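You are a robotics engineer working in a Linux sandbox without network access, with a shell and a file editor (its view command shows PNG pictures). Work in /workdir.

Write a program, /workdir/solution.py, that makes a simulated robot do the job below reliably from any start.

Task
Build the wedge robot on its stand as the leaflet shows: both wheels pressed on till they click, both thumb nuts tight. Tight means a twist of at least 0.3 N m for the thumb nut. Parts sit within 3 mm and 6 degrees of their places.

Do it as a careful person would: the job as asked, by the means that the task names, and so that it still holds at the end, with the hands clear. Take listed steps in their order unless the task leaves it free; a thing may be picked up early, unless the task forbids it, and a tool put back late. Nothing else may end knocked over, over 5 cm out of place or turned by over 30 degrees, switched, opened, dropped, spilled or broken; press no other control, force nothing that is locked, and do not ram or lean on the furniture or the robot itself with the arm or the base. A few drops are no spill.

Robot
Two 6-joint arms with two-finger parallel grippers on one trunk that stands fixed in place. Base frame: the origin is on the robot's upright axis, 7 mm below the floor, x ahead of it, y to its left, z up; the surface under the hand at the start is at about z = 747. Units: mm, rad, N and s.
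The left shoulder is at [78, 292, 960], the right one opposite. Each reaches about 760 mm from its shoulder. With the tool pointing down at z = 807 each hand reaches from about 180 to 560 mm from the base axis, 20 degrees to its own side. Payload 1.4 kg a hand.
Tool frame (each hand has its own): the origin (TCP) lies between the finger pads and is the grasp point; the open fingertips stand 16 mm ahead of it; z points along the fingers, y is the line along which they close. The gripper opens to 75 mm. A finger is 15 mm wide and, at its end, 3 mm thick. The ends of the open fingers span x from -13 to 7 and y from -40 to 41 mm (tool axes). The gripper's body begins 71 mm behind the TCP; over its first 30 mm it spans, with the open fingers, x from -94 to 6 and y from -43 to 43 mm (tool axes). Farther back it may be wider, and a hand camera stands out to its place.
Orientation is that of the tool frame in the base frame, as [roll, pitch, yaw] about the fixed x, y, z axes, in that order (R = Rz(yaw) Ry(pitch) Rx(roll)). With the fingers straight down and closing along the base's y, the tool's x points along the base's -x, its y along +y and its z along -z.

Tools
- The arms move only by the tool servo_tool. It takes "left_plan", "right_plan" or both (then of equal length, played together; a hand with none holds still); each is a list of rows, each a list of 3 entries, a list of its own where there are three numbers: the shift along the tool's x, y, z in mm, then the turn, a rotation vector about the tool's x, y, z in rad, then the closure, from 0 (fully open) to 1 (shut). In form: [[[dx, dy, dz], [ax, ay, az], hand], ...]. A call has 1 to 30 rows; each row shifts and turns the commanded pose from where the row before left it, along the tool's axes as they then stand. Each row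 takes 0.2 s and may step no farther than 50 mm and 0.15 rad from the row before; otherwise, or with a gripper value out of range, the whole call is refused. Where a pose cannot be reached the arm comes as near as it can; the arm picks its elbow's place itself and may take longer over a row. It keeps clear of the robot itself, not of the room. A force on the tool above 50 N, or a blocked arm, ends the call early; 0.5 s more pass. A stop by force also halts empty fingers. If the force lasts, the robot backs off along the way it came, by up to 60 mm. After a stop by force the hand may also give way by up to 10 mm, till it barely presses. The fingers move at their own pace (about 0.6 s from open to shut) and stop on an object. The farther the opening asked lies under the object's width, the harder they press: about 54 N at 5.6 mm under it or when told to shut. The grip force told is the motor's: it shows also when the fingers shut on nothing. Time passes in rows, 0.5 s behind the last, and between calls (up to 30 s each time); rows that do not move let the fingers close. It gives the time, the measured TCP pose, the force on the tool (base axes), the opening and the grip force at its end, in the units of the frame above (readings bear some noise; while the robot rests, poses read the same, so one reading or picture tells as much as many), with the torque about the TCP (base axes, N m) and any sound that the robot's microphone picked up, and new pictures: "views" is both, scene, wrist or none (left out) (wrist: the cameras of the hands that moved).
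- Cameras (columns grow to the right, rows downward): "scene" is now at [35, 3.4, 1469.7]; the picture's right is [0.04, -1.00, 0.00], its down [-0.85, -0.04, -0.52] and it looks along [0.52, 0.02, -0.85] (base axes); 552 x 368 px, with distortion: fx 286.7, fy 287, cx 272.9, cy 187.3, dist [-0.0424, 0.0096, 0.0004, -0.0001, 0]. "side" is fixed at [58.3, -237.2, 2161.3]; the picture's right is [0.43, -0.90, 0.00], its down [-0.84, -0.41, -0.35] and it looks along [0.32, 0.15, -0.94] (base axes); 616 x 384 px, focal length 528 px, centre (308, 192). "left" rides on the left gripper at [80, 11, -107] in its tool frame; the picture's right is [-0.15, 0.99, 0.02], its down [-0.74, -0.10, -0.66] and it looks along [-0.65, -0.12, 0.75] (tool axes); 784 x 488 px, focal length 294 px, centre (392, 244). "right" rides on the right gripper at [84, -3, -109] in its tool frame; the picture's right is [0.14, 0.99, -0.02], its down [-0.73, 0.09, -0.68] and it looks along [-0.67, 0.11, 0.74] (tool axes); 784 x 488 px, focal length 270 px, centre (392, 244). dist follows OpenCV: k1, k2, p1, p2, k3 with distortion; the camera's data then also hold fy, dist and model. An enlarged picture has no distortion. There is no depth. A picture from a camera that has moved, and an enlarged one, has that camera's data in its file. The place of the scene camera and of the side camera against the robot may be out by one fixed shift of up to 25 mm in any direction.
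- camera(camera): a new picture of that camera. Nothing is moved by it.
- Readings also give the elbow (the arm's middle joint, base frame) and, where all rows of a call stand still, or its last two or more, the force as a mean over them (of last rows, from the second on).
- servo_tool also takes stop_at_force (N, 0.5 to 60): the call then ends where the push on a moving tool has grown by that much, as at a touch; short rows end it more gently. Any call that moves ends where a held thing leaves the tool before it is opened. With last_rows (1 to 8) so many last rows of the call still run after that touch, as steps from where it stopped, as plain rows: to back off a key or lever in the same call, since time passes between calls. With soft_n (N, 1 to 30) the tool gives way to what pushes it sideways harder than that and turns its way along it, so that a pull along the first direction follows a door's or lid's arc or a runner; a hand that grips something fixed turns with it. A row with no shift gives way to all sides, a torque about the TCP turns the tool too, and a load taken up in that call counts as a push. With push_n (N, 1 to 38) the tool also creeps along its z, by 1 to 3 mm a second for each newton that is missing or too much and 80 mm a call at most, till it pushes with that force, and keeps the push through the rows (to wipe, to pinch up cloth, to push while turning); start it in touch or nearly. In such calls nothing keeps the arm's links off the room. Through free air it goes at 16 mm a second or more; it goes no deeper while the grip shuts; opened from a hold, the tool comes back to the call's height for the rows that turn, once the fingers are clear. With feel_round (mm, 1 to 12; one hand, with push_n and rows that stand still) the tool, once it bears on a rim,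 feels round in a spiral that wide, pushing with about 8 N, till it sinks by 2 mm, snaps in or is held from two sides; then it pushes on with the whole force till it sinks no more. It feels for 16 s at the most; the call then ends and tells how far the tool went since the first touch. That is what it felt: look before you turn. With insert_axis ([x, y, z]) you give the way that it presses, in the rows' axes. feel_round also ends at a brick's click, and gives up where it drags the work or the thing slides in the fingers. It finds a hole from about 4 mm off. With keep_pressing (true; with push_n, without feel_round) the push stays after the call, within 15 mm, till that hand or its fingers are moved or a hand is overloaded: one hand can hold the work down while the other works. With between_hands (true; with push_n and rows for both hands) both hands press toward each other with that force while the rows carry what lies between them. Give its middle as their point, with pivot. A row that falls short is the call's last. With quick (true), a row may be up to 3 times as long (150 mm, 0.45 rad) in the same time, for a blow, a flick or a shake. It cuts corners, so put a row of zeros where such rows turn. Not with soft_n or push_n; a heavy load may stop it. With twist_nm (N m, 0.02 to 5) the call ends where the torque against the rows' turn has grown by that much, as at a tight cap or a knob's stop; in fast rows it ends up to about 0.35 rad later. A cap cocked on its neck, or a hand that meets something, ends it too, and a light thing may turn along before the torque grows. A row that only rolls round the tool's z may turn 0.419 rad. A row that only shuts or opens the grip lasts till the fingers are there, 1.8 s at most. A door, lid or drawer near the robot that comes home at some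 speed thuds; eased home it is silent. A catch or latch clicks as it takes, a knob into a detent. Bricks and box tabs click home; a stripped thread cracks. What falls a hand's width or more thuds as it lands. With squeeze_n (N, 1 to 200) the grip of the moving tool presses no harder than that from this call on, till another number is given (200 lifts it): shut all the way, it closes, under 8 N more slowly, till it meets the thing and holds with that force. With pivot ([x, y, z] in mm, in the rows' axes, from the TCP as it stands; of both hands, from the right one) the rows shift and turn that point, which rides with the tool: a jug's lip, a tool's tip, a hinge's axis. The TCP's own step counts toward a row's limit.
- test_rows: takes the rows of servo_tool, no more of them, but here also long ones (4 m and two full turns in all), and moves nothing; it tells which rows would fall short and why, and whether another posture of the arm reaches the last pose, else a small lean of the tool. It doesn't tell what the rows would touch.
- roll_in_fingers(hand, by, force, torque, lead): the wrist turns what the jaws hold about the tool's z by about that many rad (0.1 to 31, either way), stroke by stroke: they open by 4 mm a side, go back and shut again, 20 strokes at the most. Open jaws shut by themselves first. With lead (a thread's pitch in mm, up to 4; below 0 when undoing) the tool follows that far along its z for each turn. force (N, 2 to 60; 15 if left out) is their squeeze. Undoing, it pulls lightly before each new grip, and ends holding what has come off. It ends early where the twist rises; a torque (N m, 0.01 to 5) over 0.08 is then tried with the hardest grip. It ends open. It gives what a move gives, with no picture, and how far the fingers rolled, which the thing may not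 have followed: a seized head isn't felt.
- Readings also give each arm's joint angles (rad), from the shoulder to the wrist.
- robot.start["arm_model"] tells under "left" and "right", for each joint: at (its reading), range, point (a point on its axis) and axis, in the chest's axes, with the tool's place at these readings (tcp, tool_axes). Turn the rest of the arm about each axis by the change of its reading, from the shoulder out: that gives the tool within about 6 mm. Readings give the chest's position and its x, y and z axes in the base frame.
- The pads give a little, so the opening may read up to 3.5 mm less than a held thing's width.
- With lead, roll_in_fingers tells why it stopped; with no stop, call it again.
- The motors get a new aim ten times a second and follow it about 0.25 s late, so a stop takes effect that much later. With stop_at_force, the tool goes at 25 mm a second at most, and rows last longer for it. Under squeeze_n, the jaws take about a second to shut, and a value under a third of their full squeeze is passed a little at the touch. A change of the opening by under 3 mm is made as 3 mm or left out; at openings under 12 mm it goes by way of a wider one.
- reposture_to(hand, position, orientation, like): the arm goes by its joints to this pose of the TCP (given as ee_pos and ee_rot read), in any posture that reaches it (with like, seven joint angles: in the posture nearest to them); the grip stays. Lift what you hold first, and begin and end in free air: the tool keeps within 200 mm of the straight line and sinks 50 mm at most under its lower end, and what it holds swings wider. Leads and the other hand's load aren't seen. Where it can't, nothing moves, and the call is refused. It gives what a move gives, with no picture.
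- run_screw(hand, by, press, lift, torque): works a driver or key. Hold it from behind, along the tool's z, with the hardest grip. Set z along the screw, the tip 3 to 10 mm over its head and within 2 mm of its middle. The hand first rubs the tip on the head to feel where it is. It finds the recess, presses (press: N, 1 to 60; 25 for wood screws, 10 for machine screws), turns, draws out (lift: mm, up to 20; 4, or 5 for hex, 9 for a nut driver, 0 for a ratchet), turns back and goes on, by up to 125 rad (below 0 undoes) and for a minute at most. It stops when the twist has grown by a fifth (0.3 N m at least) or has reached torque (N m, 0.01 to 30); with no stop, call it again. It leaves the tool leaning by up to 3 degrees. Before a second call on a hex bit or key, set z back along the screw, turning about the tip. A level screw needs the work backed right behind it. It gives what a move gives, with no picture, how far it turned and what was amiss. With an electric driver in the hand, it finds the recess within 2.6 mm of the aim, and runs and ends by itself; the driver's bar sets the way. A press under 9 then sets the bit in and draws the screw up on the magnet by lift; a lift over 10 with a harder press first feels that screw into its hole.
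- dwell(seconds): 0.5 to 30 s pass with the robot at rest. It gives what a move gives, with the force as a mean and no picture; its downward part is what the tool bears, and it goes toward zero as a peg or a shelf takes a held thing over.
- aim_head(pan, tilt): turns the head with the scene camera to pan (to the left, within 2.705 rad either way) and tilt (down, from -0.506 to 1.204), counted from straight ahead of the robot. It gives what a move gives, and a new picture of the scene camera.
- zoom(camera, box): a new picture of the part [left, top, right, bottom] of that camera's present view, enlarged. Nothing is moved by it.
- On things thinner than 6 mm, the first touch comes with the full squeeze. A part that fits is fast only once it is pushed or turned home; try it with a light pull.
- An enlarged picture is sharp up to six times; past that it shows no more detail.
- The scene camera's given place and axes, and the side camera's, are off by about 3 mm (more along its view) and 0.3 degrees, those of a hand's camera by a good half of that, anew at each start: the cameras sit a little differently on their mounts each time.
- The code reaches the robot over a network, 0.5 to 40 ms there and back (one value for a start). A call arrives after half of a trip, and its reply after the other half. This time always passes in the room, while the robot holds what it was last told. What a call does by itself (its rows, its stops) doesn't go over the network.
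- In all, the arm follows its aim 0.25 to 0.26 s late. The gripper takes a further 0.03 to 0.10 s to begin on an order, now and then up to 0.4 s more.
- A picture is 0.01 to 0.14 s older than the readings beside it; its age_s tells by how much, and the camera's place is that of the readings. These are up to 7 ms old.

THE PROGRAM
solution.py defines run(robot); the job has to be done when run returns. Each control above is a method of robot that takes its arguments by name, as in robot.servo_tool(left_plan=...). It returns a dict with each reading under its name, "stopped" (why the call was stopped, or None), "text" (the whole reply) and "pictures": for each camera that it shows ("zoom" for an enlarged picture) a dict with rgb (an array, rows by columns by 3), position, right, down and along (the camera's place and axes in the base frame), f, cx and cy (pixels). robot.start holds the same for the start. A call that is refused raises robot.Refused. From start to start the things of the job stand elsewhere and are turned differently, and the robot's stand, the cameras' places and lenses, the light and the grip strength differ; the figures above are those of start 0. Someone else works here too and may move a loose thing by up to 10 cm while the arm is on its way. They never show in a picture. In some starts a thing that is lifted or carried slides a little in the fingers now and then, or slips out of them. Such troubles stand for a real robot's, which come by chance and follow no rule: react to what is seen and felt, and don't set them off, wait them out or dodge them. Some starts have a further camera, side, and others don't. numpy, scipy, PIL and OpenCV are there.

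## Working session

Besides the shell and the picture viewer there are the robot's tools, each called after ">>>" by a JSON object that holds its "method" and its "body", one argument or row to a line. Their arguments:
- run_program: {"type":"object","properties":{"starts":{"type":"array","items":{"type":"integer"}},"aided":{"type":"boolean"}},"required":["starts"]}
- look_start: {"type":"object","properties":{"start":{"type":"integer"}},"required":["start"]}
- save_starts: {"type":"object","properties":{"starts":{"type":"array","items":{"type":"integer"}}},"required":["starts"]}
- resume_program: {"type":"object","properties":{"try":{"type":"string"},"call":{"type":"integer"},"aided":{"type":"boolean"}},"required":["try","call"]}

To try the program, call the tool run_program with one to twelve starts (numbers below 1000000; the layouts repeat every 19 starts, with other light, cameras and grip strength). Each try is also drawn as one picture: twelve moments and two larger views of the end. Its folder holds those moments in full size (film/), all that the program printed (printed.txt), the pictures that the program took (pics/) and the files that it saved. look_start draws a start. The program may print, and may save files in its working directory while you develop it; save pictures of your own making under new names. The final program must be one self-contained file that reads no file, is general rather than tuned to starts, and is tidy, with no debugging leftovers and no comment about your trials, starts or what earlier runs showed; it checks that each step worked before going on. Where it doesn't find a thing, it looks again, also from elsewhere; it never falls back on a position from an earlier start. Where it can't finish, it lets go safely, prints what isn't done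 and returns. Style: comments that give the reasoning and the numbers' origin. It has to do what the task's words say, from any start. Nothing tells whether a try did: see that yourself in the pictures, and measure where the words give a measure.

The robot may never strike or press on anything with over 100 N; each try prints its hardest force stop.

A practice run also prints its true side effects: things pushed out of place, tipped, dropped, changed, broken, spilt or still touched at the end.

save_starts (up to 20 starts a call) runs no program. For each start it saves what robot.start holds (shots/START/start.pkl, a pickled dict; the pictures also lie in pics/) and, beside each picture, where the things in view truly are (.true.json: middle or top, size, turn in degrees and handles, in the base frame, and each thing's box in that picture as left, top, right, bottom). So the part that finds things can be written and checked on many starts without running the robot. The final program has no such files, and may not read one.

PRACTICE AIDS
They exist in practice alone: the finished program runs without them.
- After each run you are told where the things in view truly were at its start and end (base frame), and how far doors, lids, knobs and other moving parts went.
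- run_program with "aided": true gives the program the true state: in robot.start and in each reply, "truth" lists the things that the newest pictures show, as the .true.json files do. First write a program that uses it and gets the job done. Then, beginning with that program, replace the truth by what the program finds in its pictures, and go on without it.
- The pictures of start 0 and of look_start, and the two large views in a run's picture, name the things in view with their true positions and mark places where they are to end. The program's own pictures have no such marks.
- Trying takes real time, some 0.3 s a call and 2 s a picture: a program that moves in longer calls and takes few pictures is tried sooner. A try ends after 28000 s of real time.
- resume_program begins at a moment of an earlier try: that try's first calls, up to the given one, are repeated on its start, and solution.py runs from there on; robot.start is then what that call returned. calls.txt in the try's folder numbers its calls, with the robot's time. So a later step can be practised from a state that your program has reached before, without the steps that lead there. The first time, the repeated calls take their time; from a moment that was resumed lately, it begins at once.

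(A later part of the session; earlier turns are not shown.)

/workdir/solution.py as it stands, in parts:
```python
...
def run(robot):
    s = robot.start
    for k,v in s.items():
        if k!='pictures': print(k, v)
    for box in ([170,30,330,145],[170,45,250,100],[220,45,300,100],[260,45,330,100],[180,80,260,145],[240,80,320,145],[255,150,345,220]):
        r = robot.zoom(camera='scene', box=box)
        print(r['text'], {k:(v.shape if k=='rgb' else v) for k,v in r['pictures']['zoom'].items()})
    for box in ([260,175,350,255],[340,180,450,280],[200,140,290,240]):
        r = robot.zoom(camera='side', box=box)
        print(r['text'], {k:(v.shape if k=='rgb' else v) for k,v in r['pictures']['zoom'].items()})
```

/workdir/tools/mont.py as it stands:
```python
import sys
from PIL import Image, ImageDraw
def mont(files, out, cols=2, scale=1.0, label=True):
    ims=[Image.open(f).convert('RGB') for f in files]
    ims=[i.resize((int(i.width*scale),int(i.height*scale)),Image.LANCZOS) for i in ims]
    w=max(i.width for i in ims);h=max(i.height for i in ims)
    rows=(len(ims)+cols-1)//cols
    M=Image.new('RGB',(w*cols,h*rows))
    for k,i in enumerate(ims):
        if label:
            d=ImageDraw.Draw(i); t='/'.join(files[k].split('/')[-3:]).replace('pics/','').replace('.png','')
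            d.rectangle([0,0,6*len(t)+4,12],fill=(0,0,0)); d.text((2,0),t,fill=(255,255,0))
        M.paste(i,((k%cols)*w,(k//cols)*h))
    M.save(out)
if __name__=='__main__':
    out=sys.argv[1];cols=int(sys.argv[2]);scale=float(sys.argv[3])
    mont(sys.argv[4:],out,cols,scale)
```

View /workdir/tmp/a.png

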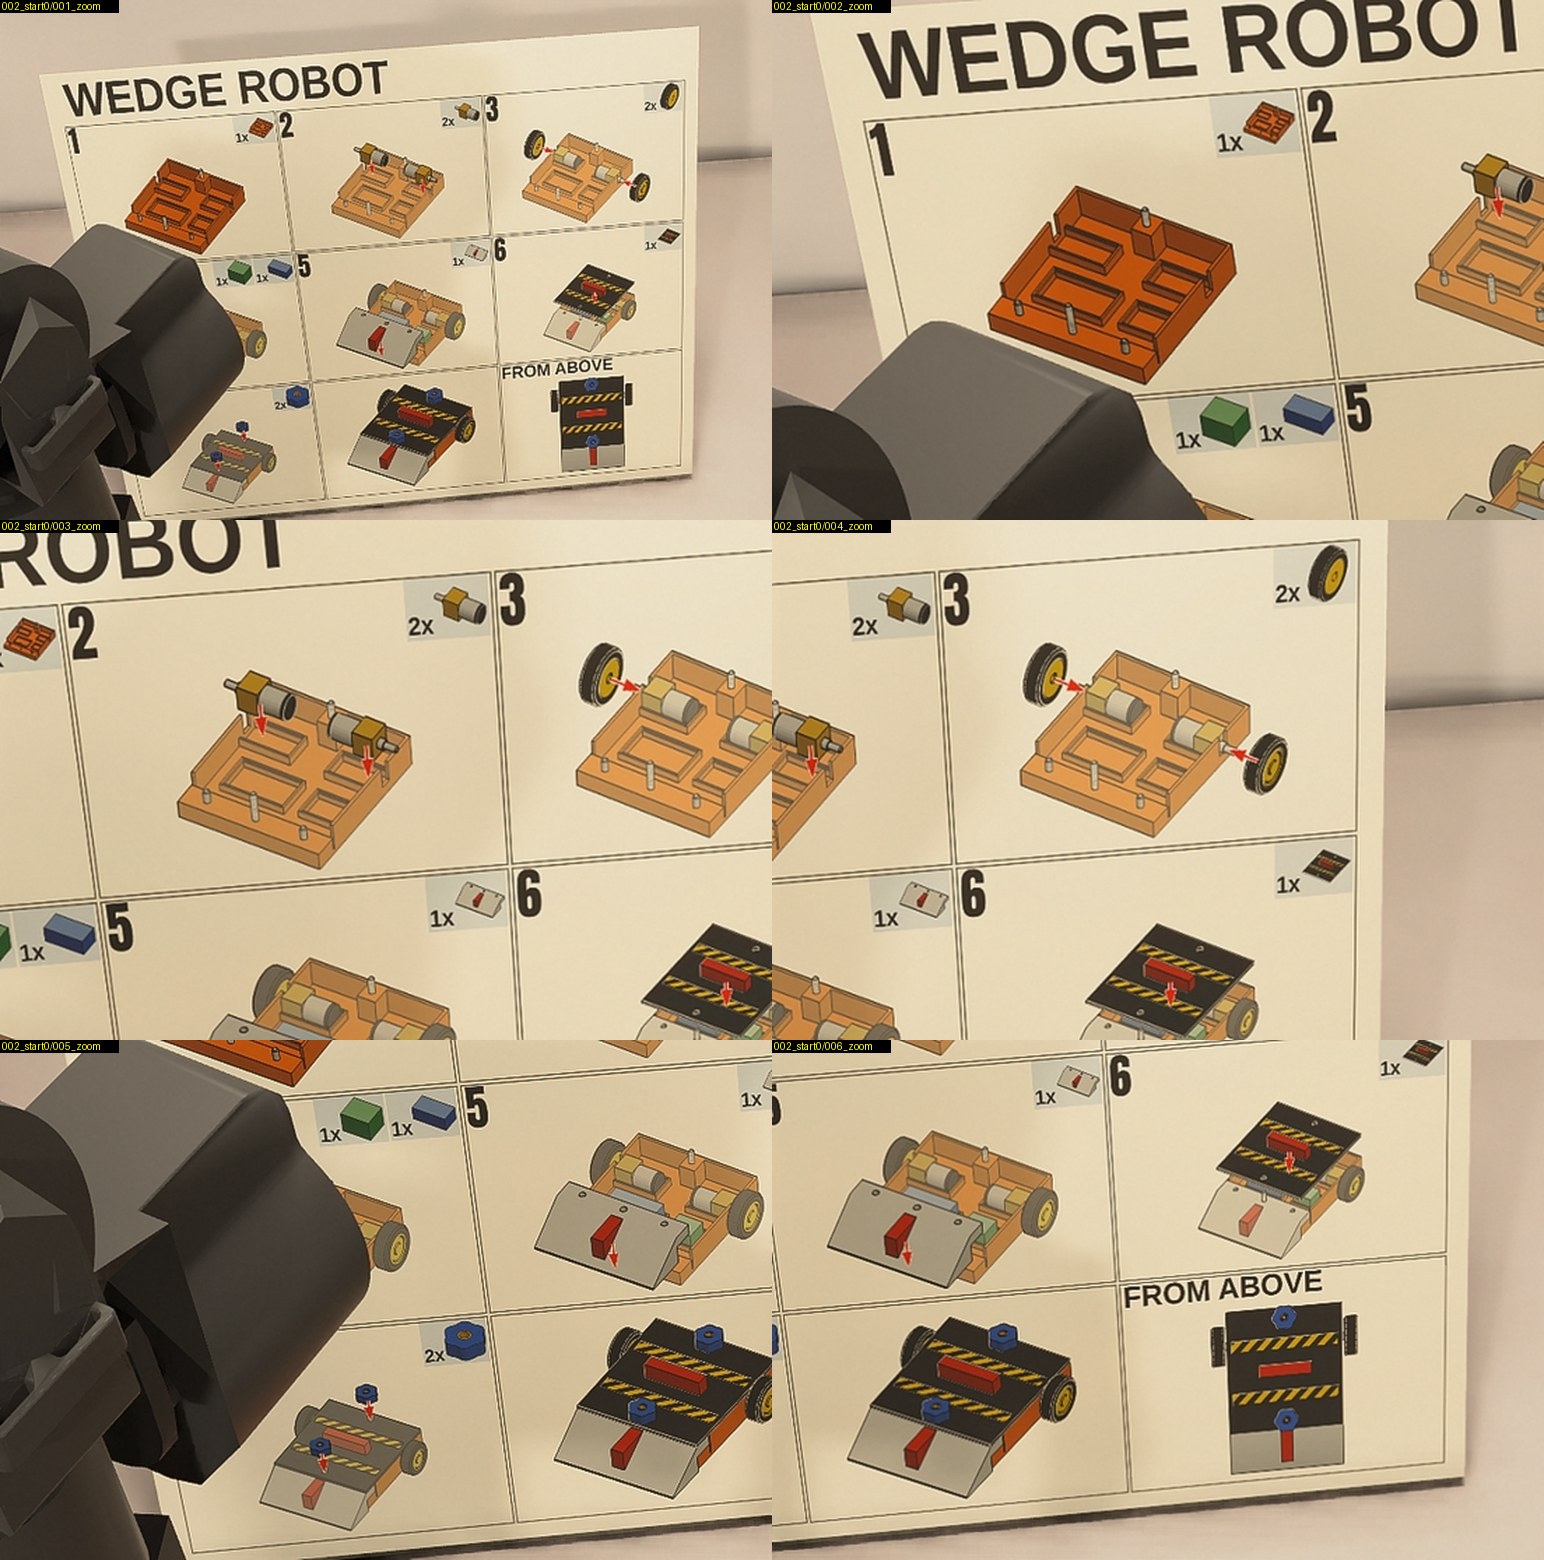

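View /workdir/tmp/b.png

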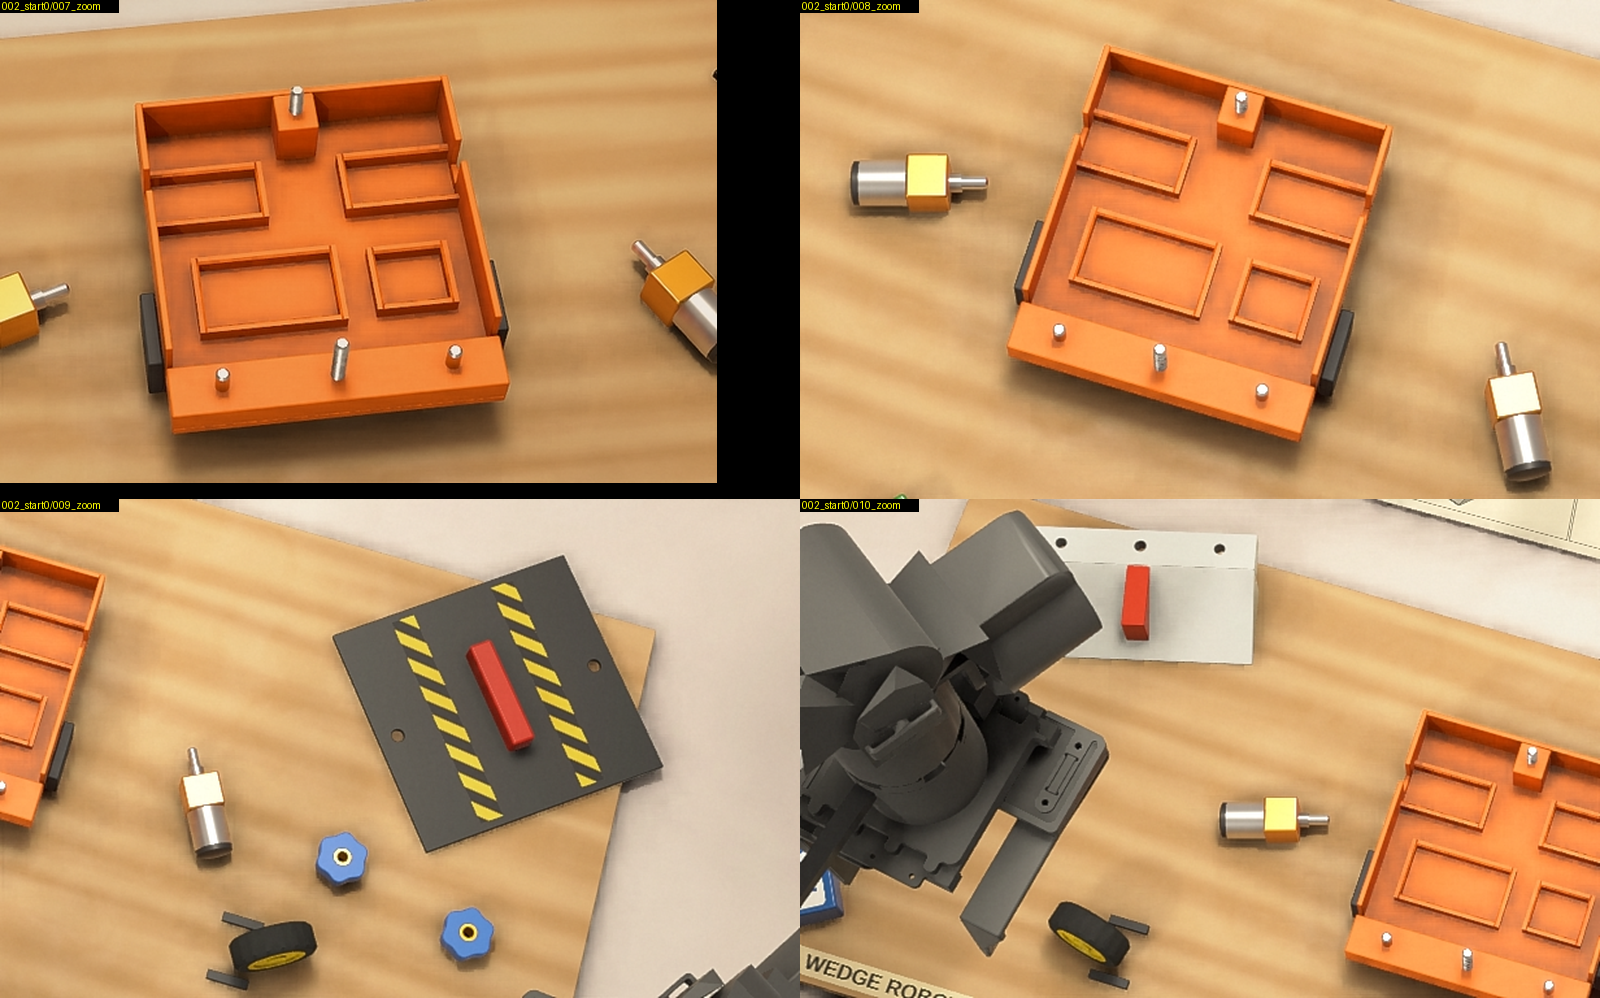

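```bash
cd /workdir && cat > tools/lst.py <<'EOF'
import pickle, json, glob, numpy as np
for s in range(20):
    st=pickle.load(open(f'shots/{s}/start.pkl','rb'))
    th={}
    for f in glob.glob(f'shots/{s}/pics/*.true.json'):
        for t in json.load(open(f))['things']:
            th[(t['name'],tuple(t['centre']))]=t
    print('==',s,list(st['pictures']),st['left_ee_pos'],st['right_ee_pos'],st['head pan, tilt'],st['chest position'], [ (k,v['rgb'].shape[:2],v['f']) for k,v in st['pictures'].items()])
    print('   '+'; '.join(f"{t['name'].split()[-1]} {[int(x) for x in t['centre']]} {int(t['yaw'])}"+(f" t{t['tilt']}" if t['tilt'] not in (0,90) else '') for k,t in sorted(th.items())))
    print('   sizes', ' '.join(sorted(set(f"{t['name'].split()[-1]}{[int(x) for x in t['size']]}" .replace(' ','')for k,t in th.items()))))
EOF
python3 tools/lst.py
```

```text
== 0 ['scene', 'right', 'left', 'side'] [283.6, 177.0, 992.0] [283.8, -427.7, 990.4] [0.042, 1.025] [0.1, 0.2, 960.2] [('scene', (368, 552), 286.7), ('right', (488, 784), 270.2), ('left', (488, 784), 294.2), ('side', (384, 616), 527.5)]
   pack [311, 316, 766] 39; ramp [540, 228, 771] -67; motor [453, 94, 766] 116; motor [474, -191, 766] 36; receiver [305, 28, 765] 59; chassis [478, -36, 796] -81; wheel [346, 153, 778] 86; wheel [413, -258, 778] -52; nut [468, -351, 763] -172; nut [477, -273, 763] -169; plate [602, -316, 766] 46; board [468, -37, 764] -81
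   sizes board[749,317,35] chassis[134,144,41] motor[21,21,61] nut[29,25,14] pack[54,29,20] plate[134,144,20] ramp[134,70,31] receiver[27,23,18] wheel[46,46,15]
== 1 ['scene', 'right', 'left', 'side'] [261.0, 69.6, 1003.9] [294.0, -156.5, 980.7] [-0.335, 1.061] [-0.1, -0.0, 960.0] [('scene', (368, 552), 236.3), ('right', (488, 784), 305.2), ('left', (488, 784), 305.5), ('side', (384, 616), 424.9)]
   pack [431, 104, 755] 137; ramp [528, 55, 760] 83; motor [355, -273, 755] -8; motor [414, 37, 755] -166; receiver [181, -423, 754] -110; chassis [401, -124, 784] -105; wheel [258, -281, 767] 49; wheel [341, 56, 767] 92; nut [267, -387, 752] 150; nut [384, 243, 752] 62; plate [421, -405, 755] 20; leaflet [687, -307, 869] -115; board [392, -121, 753] -105
   sizes board[732,310,34] chassis[131,141,40] leaflet[420,193,265] motor[21,21,60] nut[28,24,14] pack[53,28,20] plate[131,141,20] ramp[131,68,30] receiver[26,23,18] wheel[45,45,15]
== 2 ['scene', 'right', 'left', 'side'] [295.2, 153.7, 984.2] [263.7, -70.7, 983.5] [-0.148, 1.091] [0.0, 0.0, 959.8] [('scene', (368, 552), 264.4), ('right', (488, 784), 269.9), ('left', (488, 784), 315.5), ('side', (384, 616), 381.4)]
   pack [358, 183, 757] -55; ramp [458, 253, 762] -5; motor [392, 50, 757] 102; motor [437, -214, 757] -100; receiver [388, -435, 756] -170; chassis [419, -70, 788] -82; wheel [287, 112, 770] 121; wheel [341, -304, 770] 8; nut [244, 101, 754] 126; nut [363, -246, 754] 140; plate [524, -336, 757] 99; board [409, -71, 755] -82
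   sizes board[777,329,36] chassis[140,149,43] motor[22,22,64] nut[30,26,15] pack[56,30,21] plate[140,149,21] ramp[140,72,32] receiver[28,24,19] wheel[48,48,16]
== 3 ['scene', 'right', 'left', 'side'] [251.6, 104.5, 1017.2] [332.3, -211.1, 976.5] [-0.267, 1.126] [-0.1, -0.0, 960.0] [('scene', (368, 552), 292.9), ('right', (488, 784), 303.8), ('left', (488, 784), 317.6), ('side', (384, 616), 363.3)]
   pack [376, 203, 750] -74; ramp [440, -1, 756] 119; motor [311, -312, 751] 100; motor [333, -10, 751] 90; receiver [333, 107, 749] 85; chassis [354, -162, 780] -94; wheel [244, -350, 763] -85; wheel [266, 36, 763] -110; nut [220, -237, 747] 161; nut [268, -287, 747] 2; plate [368, -452, 750] -86; leaflet [678, -99, 864] -104; board [344, -161, 749] -94
   sizes board[749,317,35] chassis[134,144,41] leaflet[420,193,265] motor[21,21,61] nut[29,25,14] pack[54,29,20] plate[134,144,20] ramp[134,70,31] receiver[27,23,18] wheel[46,46,15]
== 4 ['scene', 'right', 'left', 'side'] [246.9, 479.7, 980.9] [273.6, -444.2, 976.8] [-0.298, 1.07] [-0.2, 0.0, 959.8] [('scene', (368, 552), 288.4), ('right', (488, 784), 314.8), ('left', (488, 784), 280.2), ('side', (384, 616), 466.9)]
   pack [338, 117, 754] -67; ramp [538, 144, 759] -110; motor [409, 137, 754] -118; motor [419, -168, 754] 122; receiver [305, -245, 753] -25; wheel [330, -202, 767] 178; wheel [341, 191, 767] -7; nut [264, -381, 751] 166; nut [435, 271, 751] -40; plate [527, -359, 754] -171
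   sizes motor[22,22,63] nut[30,26,15] pack[55,30,21] plate[138,148,21] ramp[138,71,31] receiver[28,24,19] wheel[47,47,16]
== 5 ['scene', 'right', 'left', 'side'] [328.9, 269.1, 1024.5] [306.9, -377.9, 987.6] [-0.052, 1.124] [0.1, 0.1, 960.0] [('scene', (368, 552), 273.5), ('right', (488, 784), 288.6), ('left', (488, 784), 282.4), ('side', (384, 616), 448.3)]
   pack [261, 269, 763] 111; ramp [498, 330, 768] 153; motor [309, -121, 763] 108; motor [380, 129, 763] -14; receiver [231, 113, 762] -89; chassis [356, 7, 793] -97; wheel [232, -173, 776] 173; wheel [279, 211, 776] -14; nut [273, -133, 760] 81; nut [312, -387, 751] 95; plate [430, -307, 763] 57; leaflet [660, 62, 877] -89; board [347, 8, 761] -97
   sizes board[756,320,35] chassis[136,145,42] leaflet[420,193,265] motor[21,21,62] nut[29,25,15] pack[54,29,20] plate[136,145,20] ramp[136,70,31] receiver[27,23,18] wheel[47,47,16]
== 6 ['scene', 'right', 'left', 'side'] [330.4, 218.0, 993.9] [299.2, -402.7, 991.3] [-0.077, 1.035] [0.1, 0.1, 960.1] [('scene', (368, 552), 321.2), ('right', (488, 784), 298.6), ('left', (488, 784), 272.9), ('side', (384, 616), 527.5)]
   pack [455, 318, 768] 23; ramp [581, 283, 773] -36; motor [462, 126, 768] -93; motor [467, -124, 768] 28; receiver [372, 44, 767] 61; chassis [478, -1, 797] -85; wheel [367, 199, 780] 78; wheel [396, -196, 780] -101; nut [362, -295, 765] 29; nut [383, -147, 765] -116; plate [605, -300, 768] -18; board [469, -2, 766] -85
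   sizes board[731,309,34] chassis[131,140,40] motor[21,21,60] nut[28,24,14] pack[52,28,20] plate[131,140,20] ramp[131,68,30] receiver[26,22,18] wheel[45,45,15]
== 7 ['scene', 'right', 'left', 'side'] [305.2, 136.4, 991.6] [263.1, -74.4, 991.0] [-0.173, 1.129] [0.1, -0.1, 960.0] [('scene', (368, 552), 265.5), ('right', (488, 784), 330.2), ('left', (488, 784), 304.6), ('side', (384, 616), 527.5)]
   pack [230, 143, 766] 77; ramp [481, 167, 771] -109; motor [331, -194, 766] -161; motor [357, 122, 766] -136; receiver [295, 276, 765] -19; chassis [357, -39, 794] -97; wheel [232, -234, 778] -102; wheel [288, 131, 778] 77; nut [211, -307, 763] 46; nut [233, -54, 763] -40; plate [402, -376, 766] -92; leaflet [688, 12, 880] -102; board [347, -38, 764] -97
   sizes board[725,307,33] chassis[130,139,40] leaflet[420,193,265] motor[20,20,60] nut[28,24,14] pack[52,28,20] plate[130,139,20] ramp[130,67,30] receiver[26,22,18] wheel[45,45,15]
== 8 ['scene', 'right', 'left', 'side'] [264.0, 74.4, 1007.3] [335.7, -208.0, 981.9] [-0.23, 1.117] [0.0, -0.0, 960.1] [('scene', (368, 552), 234.3), ('right', (488, 784), 301.2), ('left', (488, 784), 318.6), ('side', (384, 616), 381.5)]
   pack [228, -10, 756] 127; ramp [506, 10, 761] -94; motor [315, -196, 757] -116; motor [359, 44, 757] 24; receiver [397, 177, 755] 165; chassis [363, -73, 785] -97; wheel [245, -247, 768] 173; wheel [290, 100, 768] 86; nut [187, -370, 753] 3; nut [250, -319, 753] 132; plate [454, -254, 756] -16; leaflet [693, -88, 871] -86; board [354, -72, 755] -97
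   sizes board[728,308,34] chassis[131,140,40] leaflet[420,193,265] motor[21,21,60] nut[28,24,14] pack[52,28,20] plate[131,140,20] ramp[131,68,30] receiver[26,22,18] wheel[45,45,15]
== 9 ['scene', 'right', 'left', 'side'] [309.8, 306.3, 980.5] [305.7, -386.0, 977.7] [-0.007, 0.951] [0.2, 0.1, 960.0] [('scene', (368, 552), 243.9), ('right', (488, 784), 307.3), ('left', (488, 784), 284.2), ('side', (384, 616), 381.2)]
   pack [270, 273, 754] -177; ramp [489, 243, 760] -78; motor [397, 171, 755] 172; motor [495, -101, 755] -89; receiver [407, 321, 753] -166; chassis [465, 20, 784] -76; wheel [319, 184, 767] 130; wheel [398, -175, 767] -153; nut [304, -71, 746] 53 t43; nut [364, -147, 751] 115; plate [600, -307, 754] -68; board [456, 17, 753] -76
   sizes board[761,322,35] chassis[137,146,42] motor[21,21,62] nut[29,25,15] pack[55,29,20] plate[137,146,20] ramp[137,71,31] receiver[27,23,19] wheel[47,47,16]
== 10 ['scene', 'right', 'left', 'side'] [282.7, 177.9, 995.3] [291.6, -412.6, 990.7] [-0.108, 1.105] [-0.0, 0.1, 960.1] [('scene', (368, 552), 246.9), ('right', (488, 784), 315.9), ('left', (488, 784), 269.3), ('side', (384, 616), 527.5)]
   pack [309, 161, 768] -47; ramp [512, 286, 774] 68; motor [399, -130, 769] -63; motor [417, 190, 769] -13; receiver [234, 51, 764] 171 t30; chassis [413, 28, 798] -94; wheel [297, -160, 781] 120; wheel [327, 212, 781] -81; nut [244, -357, 757] -160; nut [289, -32, 765] -118; plate [445, -301, 768] 66; board [403, 28, 767] -94
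   sizes board[761,322,35] chassis[137,146,42] motor[21,21,62] nut[29,25,15] pack[55,29,20] plate[137,146,20] ramp[137,71,31] receiver[27,23,19] wheel[47,47,16]
== 11 ['scene', 'right', 'left', 'side'] [260.2, 462.3, 1020.3] [260.2, -80.3, 987.9] [0.079, 1.127] [0.0, 0.1, 960.1] [('scene', (368, 552), 225.5), ('right', (488, 784), 277.9), ('left', (488, 784), 319.0), ('side', (384, 616), 434.4)]
   pack [351, -70, 761] -180; ramp [594, 184, 766] 109; motor [457, -267, 761] -72; motor [486, 47, 761] -38; receiver [323, -345, 760] -92; chassis [482, -91, 791] -90; wheel [377, -288, 774] 6; wheel [389, 79, 774] 76; nut [316, -140, 758] 116; nut [483, 253, 758] 108; plate [578, -341, 761] 8; board [472, -91, 759] -90
   sizes board[771,326,36] chassis[138,148,42] motor[22,22,63] nut[30,26,15] pack[55,30,21] plate[138,148,21] ramp[138,72,32] receiver[28,24,19] wheel[47,47,16]
== 12 ['scene', 'right', 'left', 'side'] [269.1, 289.4, 985.9] [272.6, 7.4, 984.4] [-0.229, 1.201] [0.1, -0.1, 960.0] [('scene', (368, 552), 291.0), ('right', (488, 784), 306.7), ('left', (488, 784), 262.0), ('side', (384, 616), 527.5)]
   pack [287, 256, 760] 146; ramp [449, 258, 765] 87; motor [369, 196, 760] -102; motor [383, -119, 760] -57; receiver [238, 63, 759] -58; chassis [395, 30, 788] -83; wheel [275, 202, 772] -113; wheel [327, -175, 772] 118; nut [282, -214, 757] 150; nut [432, -96, 757] 1; plate [529, -279, 760] 130; leaflet [690, 96, 874] -70; board [386, 29, 758] -83
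   sizes board[723,306,33] chassis[130,139,40] leaflet[420,193,265] motor[20,20,59] nut[28,24,14] pack[52,28,19] plate[130,139,19] ramp[130,67,30] receiver[26,22,18] wheel[44,44,15]
== 13 ['scene', 'right', 'left', 'side'] [335.9, 256.7, 977.9] [298.6, -395.9, 974.8] [0.058, 1.044] [0.0, -0.0, 960.2] [('scene', (368, 552), 273.5), ('right', (488, 784), 273.9), ('left', (488, 784), 297.2), ('side', (384, 616), 495.2)]
   pack [321, 47, 752] -99; ramp [496, 346, 757] -108; motor [370, 251, 752] 34; motor [448, -76, 752] -83; receiver [293, 360, 751] -132; chassis [432, 95, 781] -79; wheel [297, 254, 764] 97; wheel [369, -93, 764] -87; nut [354, -35, 749] 97; nut [460, -266, 749] -128; plate [597, -184, 752] 61; leaflet [735, 148, 866] -82; board [423, 93, 750] -79
   sizes board[747,316,34] chassis[134,144,41] leaflet[420,193,265] motor[21,21,61] nut[29,25,14] pack[54,29,20] plate[134,144,20] ramp[134,69,31] receiver[27,23,18] wheel[46,46,15]
== 14 ['scene', 'right', 'left', 'side'] [331.3, 214.6, 977.6] [317.8, -97.7, 976.2] [0.017, 1.075] [-0.1, 0.0, 960.0] [('scene', (368, 552), 266.9), ('right', (488, 784), 281.1), ('left', (488, 784), 308.5), ('side', (384, 616), 527.5)]
   pack [333, 177, 751] 123; ramp [435, 177, 756] 145; motor [367, 102, 751] 119; motor [546, -138, 751] -90; receiver [446, -151, 750] -178; chassis [473, -15, 781] -60; wheel [288, 101, 763] 115; wheel [483, -233, 763] -150; nut [335, 11, 748] -69; nut [484, -285, 748] -19; plate [736, -227, 751] -70; leaflet [733, 163, 864] -57; board [464, -20, 749] -60
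   sizes board[753,319,35] chassis[135,145,42] leaflet[420,193,265] motor[21,21,62] nut[29,25,14] pack[54,29,20] plate[135,145,20] ramp[135,70,31] receiver[27,23,18] wheel[46,46,15]
== 15 ['scene', 'right', 'left', 'side'] [335.0, 215.0, 982.3] [263.9, -72.2, 982.5] [-0.202, 1.138] [-0.0, -0.1, 960.0] [('scene', (368, 552), 295.0), ('right', (488, 784), 266.0), ('left', (488, 784), 322.6), ('side', (384, 616), 506.8)]
   pack [225, 43, 756] -53; ramp [420, 194, 761] -84; motor [328, -148, 756] -174; motor [331, 118, 756] -49; receiver [263, -322, 755] 160; chassis [340, -5, 785] -90; wheel [240, -194, 768] -93; wheel [246, 175, 768] 90; nut [198, -335, 753] -19; nut [236, 281, 753] 115; plate [473, -311, 756] 155; leaflet [658, -83, 870] -90; board [330, -5, 754] -90
   sizes board[735,311,34] chassis[132,141,41] leaflet[420,193,265] motor[21,21,60] nut[28,24,14] pack[53,28,20] plate[132,141,20] ramp[132,68,30] receiver[26,23,18] wheel[45,45,15]
== 16 ['scene', 'right', 'left', 'side'] [292.8, 158.4, 989.1] [260.4, -81.5, 988.4] [-0.232, 1.115] [-0.1, 0.0, 959.9] [('scene', (368, 552), 294.0), ('right', (488, 784), 327.0), ('left', (488, 784), 271.3), ('side', (384, 616), 444.8)]
   pack [233, -10, 762] 136; ramp [430, 138, 768] -151; motor [338, 80, 763] -117; motor [369, -224, 763] 7; receiver [379, 266, 761] -102; chassis [382, -73, 792] -87; wheel [274, 119, 775] -86; wheel [292, -272, 775] -177; nut [226, -85, 760] -100; nut [254, -408, 760] 55; plate [471, -329, 762] -99; board [372, -74, 761] -87
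   sizes board[752,318,35] chassis[135,145,41] motor[21,21,62] nut[29,25,14] pack[54,29,20] plate[135,145,20] ramp[135,70,31] receiver[27,23,18] wheel[46,46,15]
== 17 ['scene', 'right', 'left', 'side'] [291.2, 161.4, 1015.1] [266.9, -60.0, 990.3] [-0.211, 1.11] [0.1, 0.1, 960.2] [('scene', (368, 552), 297.2), ('right', (488, 784), 292.4), ('left', (488, 784), 325.9), ('side', (384, 616), 479.3)]
   pack [223, 199, 765] 28; ramp [407, 189, 770] 1; motor [342, -251, 765] -154; motor [358, 17, 765] -12; receiver [372, 106, 764] 55; chassis [354, -110, 794] -95; wheel [239, -304, 777] 180; wheel [274, 84, 777] 174; nut [233, -78, 762] 89; nut [240, -232, 762] -163; plate [402, -412, 765] -56; leaflet [664, -158, 879] -90; board [345, -109, 764] -95
   sizes board[726,307,34] chassis[130,140,40] leaflet[420,193,265] motor[20,20,60] nut[28,24,14] pack[52,28,20] plate[130,140,20] ramp[130,68,30] receiver[26,22,18] wheel[45,45,15]
== 18 ['scene', 'right', 'left', 'side'] [322.6, 227.7, 994.1] [267.4, -49.8, 993.2] [-0.161, 1.073] [-0.0, 0.1, 960.1] [('scene', (368, 552), 289.6), ('right', (488, 784), 301.6), ('left', (488, 784), 269.8), ('side', (384, 616), 352.3)]
   pack [393, 199, 768] 6; ramp [551, 280, 773] -164; motor [354, -144, 768] -35; motor [396, 128, 768] 167; receiver [286, -84, 767] 107; chassis [397, -13, 797] -94; wheel [287, -193, 780] -114; wheel [316, 161, 780] 115; nut [297, -122, 765] 85; nut [298, 14, 765] -65; plate [438, -359, 768] 101; board [388, -12, 766] -94
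   sizes board[729,308,34] chassis[131,140,40] motor[21,21,60] nut[28,24,14] pack[52,28,20] plate[131,140,20] ramp[131,68,30] receiver[26,22,18] wheel[45,45,15]
== 19 ['scene', 'right', 'left', 'side'] [282.1, 180.0, 1018.8] [314.7, -113.7, 991.7] [0.051, 1.04] [-0.1, -0.0, 960.0] [('scene', (368, 552), 220.8), ('right', (488, 784), 310.0), ('left', (488, 784), 327.1), ('side', (384, 616), 493.7)]
   pack [311, 316, 766] 39; ramp [540, 228, 771] -67; motor [453, 94, 766] 116; motor [474, -191, 766] 36; receiver [305, 28, 765] 59; chassis [478, -36, 796] -81; wheel [346, 153, 778] 86; wheel [413, -258, 778] -52; nut [468, -351, 763] -172; nut [477, -273, 763] -169; plate [602, -316, 766] 46; board [468, -37, 764] -81
   sizes board[749,317,35] chassis[134,144,41] motor[21,21,61] nut[29,25,14] pack[54,29,20] plate[134,144,20] ramp[134,70,31] receiver[27,23,18] wheel[46,46,15]
```

```bash
cd /workdir && python3 tools/mont.py tmp/a.png 3 1.0 $(for i in 1 2 3 4 5 6 7 8 9 10 11 12; do echo shots/$i/pics/000_scene.png; done)
```

```text
(no output)
```

View /workdir/tmp/a.png

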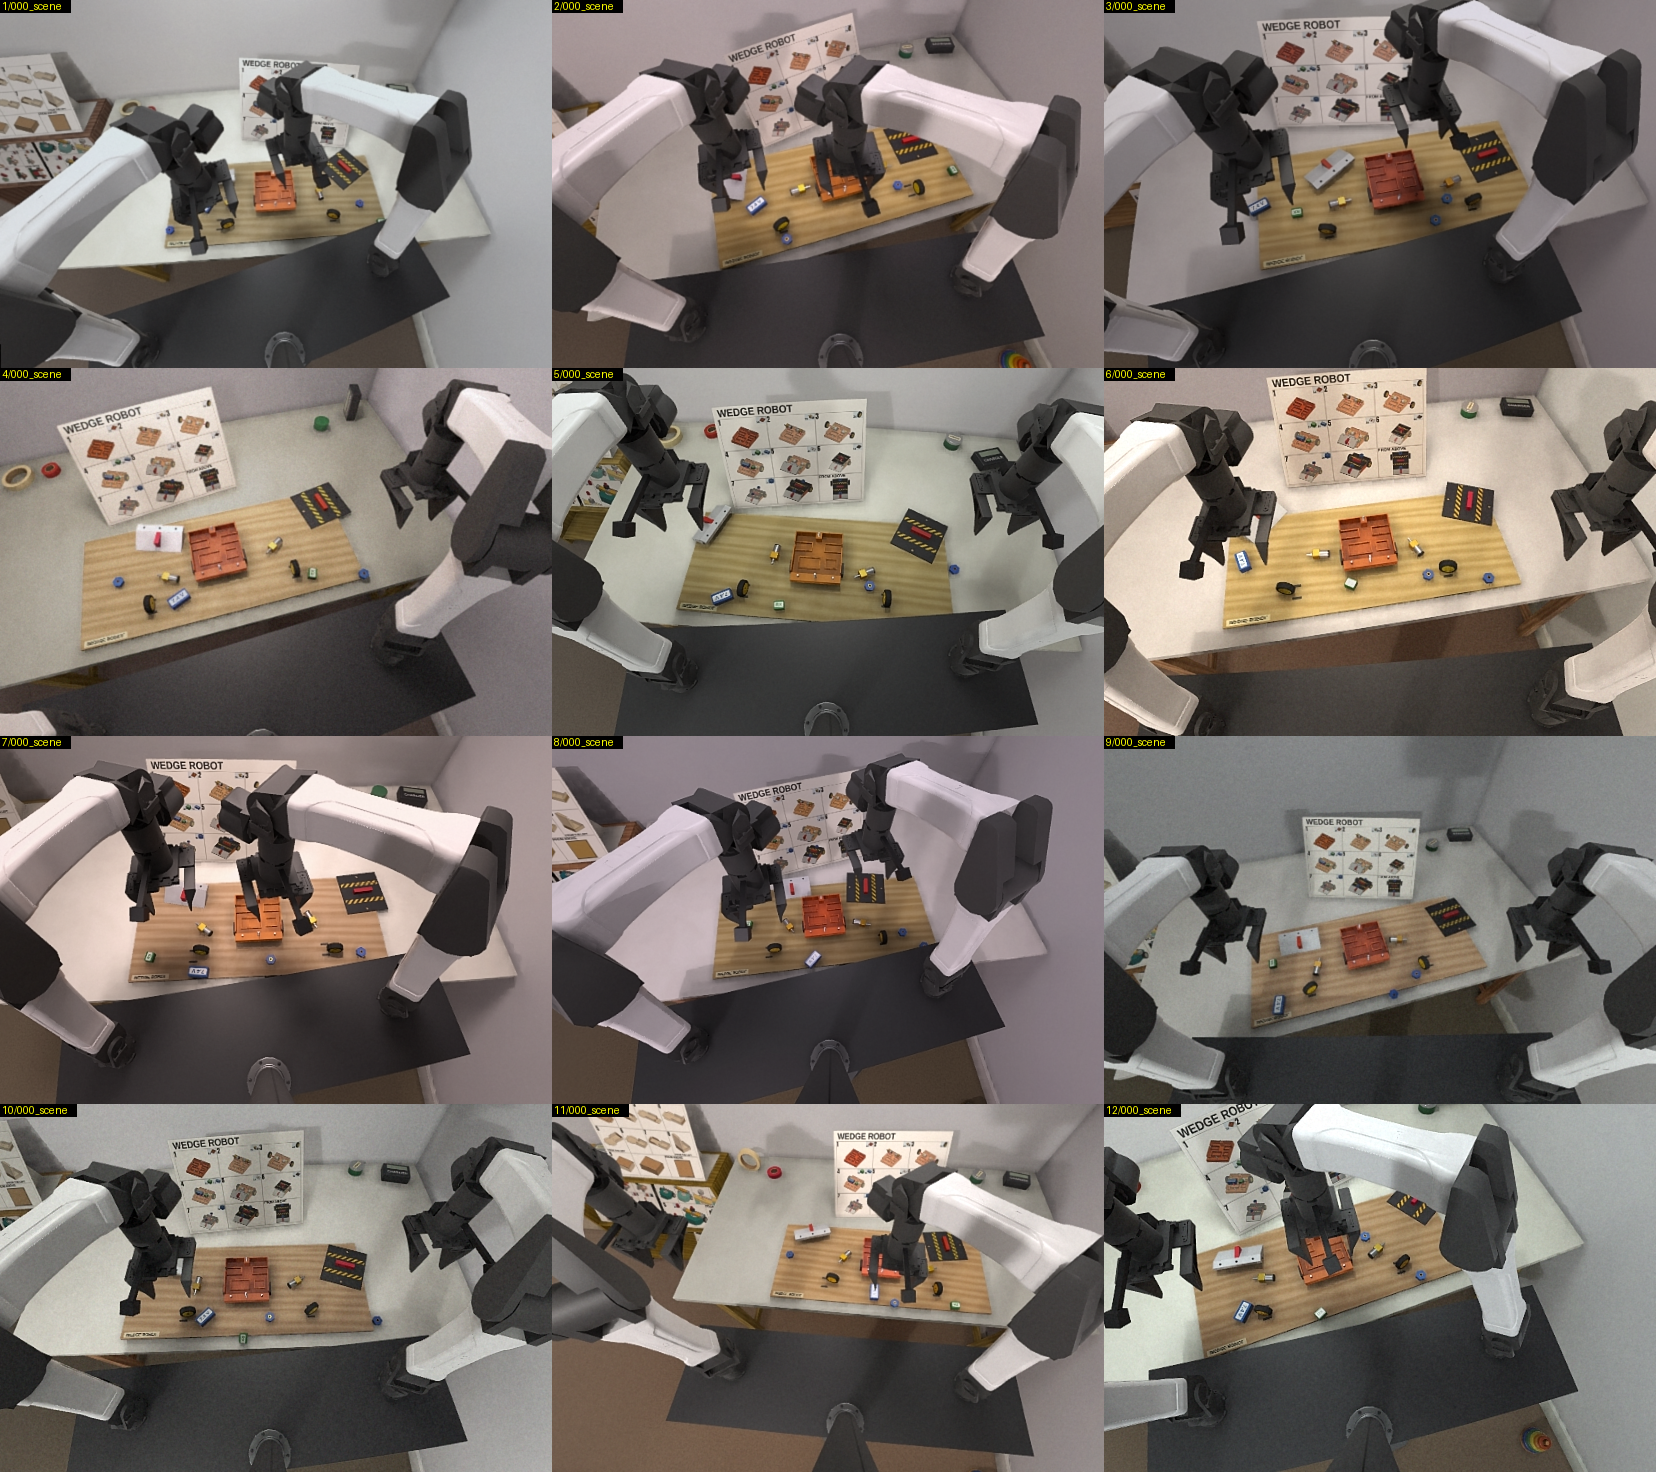

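```bash
cd /workdir && python3 - <<'EOF'
import json,glob
for s in range(19):
    th={}
    for f in glob.glob(f'shots/{s}/pics/*.true.json'):
        for t in json.load(open(f))['things']:
            th[(t['name'],tuple(t['centre']))]=t
    print(s,[(t['name'].split()[-1],t['tilt']) for k,t in sorted(th.items()) if t['tilt']!=(90 if t['name'] in('gear motor','robot wheel') else 0)], end='; ')
EOF
cat > solution.py <<'EOF'
import numpy as np, pickle, time, os
from scipy.spatial.transform import Rotation as Rot
def run(robot):
    print(os.getcwd(), os.cpu_count())
    def go(rows, tag, **k):
        t=time.time()
        r = robot.servo_tool(left_plan=rows, **k)
        print(tag, r['t'], r['left_ee_pos'], r['left_ee_rot'], r['left_force'], r['left_joint angles'], r['stopped'], round(time.time()-t,2))
        return r
    Z=[[0,0,0],[0,0,0],0]
    r=go([Z],'zero'); print(r['text']); print(list(r))
    go([Z],'zero'); go([Z]*5,'zero5')
    go([[[-20,-20,20],[0,0,0],0]]*5,'big')
    go([Z],'zero'); go([Z]*5,'zero5')
    for ax in range(3):
        for sg in (1,-1):
            for i in range(10):
                d=[0,0,0]; d[ax]=sg*1.0
                go([[d,[0,0,0],0]],f'ax{ax} {sg:+d}')
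    r=robot.test_rows(left_plan=[[[-300,0,0],[0,0,0],0]]); print(r)
EOF
```

```text
0 []; 1 []; 2 []; 3 []; 4 []; 5 []; 6 []; 7 []; 8 []; 9 [('nut', 43)]; 10 [('receiver', 30)]; 11 []; 12 []; 13 []; 14 []; 15 []; 16 []; 17 []; 18 []; 
```

>>> {"method": "run_program", "body": {
  "starts": [0],
  "aided": true
}}

```text
start 0: the program ran to its end; ended at 51 s after 67 calls; force stops 0; side effects: none; picture: runs/003_start0/film.png
truly, at the start (base frame, mm): gear motor middle [453.0, 94.0, 766.0], turned 116.0 degrees; gear motor middle [474.0, -191.0, 766.0], turned 36.0 degrees; battery pack middle [311.0, 316.0, 766.0], turned 39.0 degrees; radio receiver middle [305.0, 28.0, 765.0], turned 59.0 degrees; front ramp middle [540.0, 228.0, 771.0], turned -67.0 degrees; top plate middle [602.0, -316.0, 766.0], turned 46.0 degrees; robot wheel middle [346.0, 153.0, 778.0], turned 86.0 degrees; robot wheel middle [413.0, -258.0, 778.0], turned -52.0 degrees; thumb nut middle [468.0, -351.0, 763.0], turned -172.0 degrees; thumb nut middle [477.0, -273.0, 763.0], turned -169.0 degrees; robot chassis middle [478.0, -36.0, 796.0], turned -81.0 degrees; wedge work board middle [468.0, -37.0, 764.0], turned -81.0 degrees
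truly, at the end (base frame, mm): gear motor middle [453.0, 94.0, 766.0], turned 116.0 degrees; gear motor middle [474.0, -191.0, 766.0], turned 36.0 degrees; battery pack middle [311.0, 316.0, 766.0], turned 39.0 degrees; radio receiver middle [305.0, 28.0, 765.0], turned 59.0 degrees; front ramp middle [540.0, 228.0, 771.0], turned -67.0 degrees; top plate middle [602.0, -316.0, 766.0], turned 46.0 degrees; robot wheel middle [346.0, 153.0, 778.0], turned 86.0 degrees; robot wheel middle [413.0, -258.0, 778.0], turned -52.0 degrees; thumb nut middle [468.0, -351.0, 763.0], turned -172.0 degrees; thumb nut middle [477.0, -273.0, 763.0], turned -169.0 degrees; robot chassis middle [478.0, -36.0, 796.0], turned -81.0 degrees; wedge work board middle [468.0, -37.0, 764.0], turned -81.0 degrees; wedge robot leaflet middle [767.0, 102.0, 880.0], turned -81.0 degrees
 [383.5, 77.9, 889.6] [3.136, 0.0, 3.138] [2.2, -0.8, 0.3] [0.546, 0.658, 0.0, 1.309, 1.178, 1.574, 0.543] None 0.28
ax2 -1 51.2 [383.8, 78.6, 890.5] [3.135, -0.002, 3.138] [1.6, -0.4, -1.3] [0.545, 0.658, 0.0, 1.306, 1.183, 1.574, 0.541] None 0.29
{'stopped': None, 'text': 'left hand would fall short: row 1 (row 1: joint 4 at its end (1 is at the shoulder); short by 219.0 mm and 0.0 rad; no clear posture reaches the last pose from here)', 'left hand would fall short': 'row 1 (row 1: joint 4 at its end (1 is at the shoulder); short by 219.0 mm and 0.0 rad; no clear posture reaches the last pose from here)', 'truth': [{'name': 'gear motor', 'centre': [453.0, 94.0, 766.0], 'size': [21.0, 21.0, 61.0], 'yaw': 116.0, 'tilt': 90, 'foot_top_z': [756.0, 777.0]}, {'name': 'gear motor', 'centre': [474.0, -191.0, 766.0], 'size': [21.0, 21.0, 61.0], 'yaw': 36.0, 'tilt': 90, 'foot_top_z': [756.0, 777.0]}, {'name': 'battery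 pack', 'centre': [311.0, 316.0, 766.0], 'size': [54.0, 29.0, 20.0], 'yaw': 39.0, 'tilt': 0, 'foot_top_z': [756.0, 776.0]}, {'name': 'radio receiver', 'centre': [305.0, 28.0, 765.0], 'size': [27.0, 23.0, 18.0], 'yaw': 59.0, 'tilt': 0, 'foot_top_z': [756.0, 774.0]}, {'name': 'front ramp', 'centre': [540.0, 228.0, 771.0], 'size': [134.0, 70.0, 31.0], 'yaw': -67.0, 'tilt': 0, 'foot_top_z': [756.0, 786.0]}, {'name': 'top plate', 'centre': [602.0, -316.0, 766.0], 'size': [134.0, 144.0, 20.0], 'yaw': 46.0, 'tilt': 0, 'foot_top_z': [756.0, 776.0]}, {'name': 'robot wheel', 'centre': [346.0, 153.0, 778.0], 'size': [46.0, 46.0, 15.0], 'yaw': 86.0, 'tilt': 90, 'foot_top_z': [751.0, 805.0]}, {'name': 'robot wheel', 'centre': [413.0, -258.0, 778.0], 'size': [46.0, 46.0, 15.0], 'yaw': -52.0, 'tilt': 90, 'foot_top_z': [751.0, 805.0]}, {'name': 'thumb nut', 'centre': [468.0, -351.0, 763.0], 'size': [29.0, 25.0, 14.0], 'yaw': -172.0, 'tilt': 0, 'foot_top_z': [756.0, 770.0]}, {'name': 'thumb nut', 'centre': [477.0, -273.0, 763.0], 'size': [29.0, 25.0, 14.0], 'yaw': -169.0, 'tilt': 0, 'foot_top_z': [756.0, 770.0]}, {'name': 'robot chassis', 'centre': [478.0, -36.0, 796.0], 'size': [134.0, 144.0, 41.0], 'yaw': -81.0, 'tilt': 0, 'foot_top_z': [775.0, 816.0]}, {'name': 'wedge work board', 'centre': [468.0, -37.0, 764.0], 'size': [749.0, 317.0, 35.0], 'yaw': -81.0, 'tilt': 0, 'foot_top_z': [747.0, 782.0]}, {'name': 'wedge robot leaflet', 'centre': [767.0, 102.0, 880.0], 'size': [420.0, 193.0, 265.0], 'yaw': -81.0, 'tilt': 0, 'foot_top_z': [747.0, 1012.0]}], 'pictures': {}}
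```

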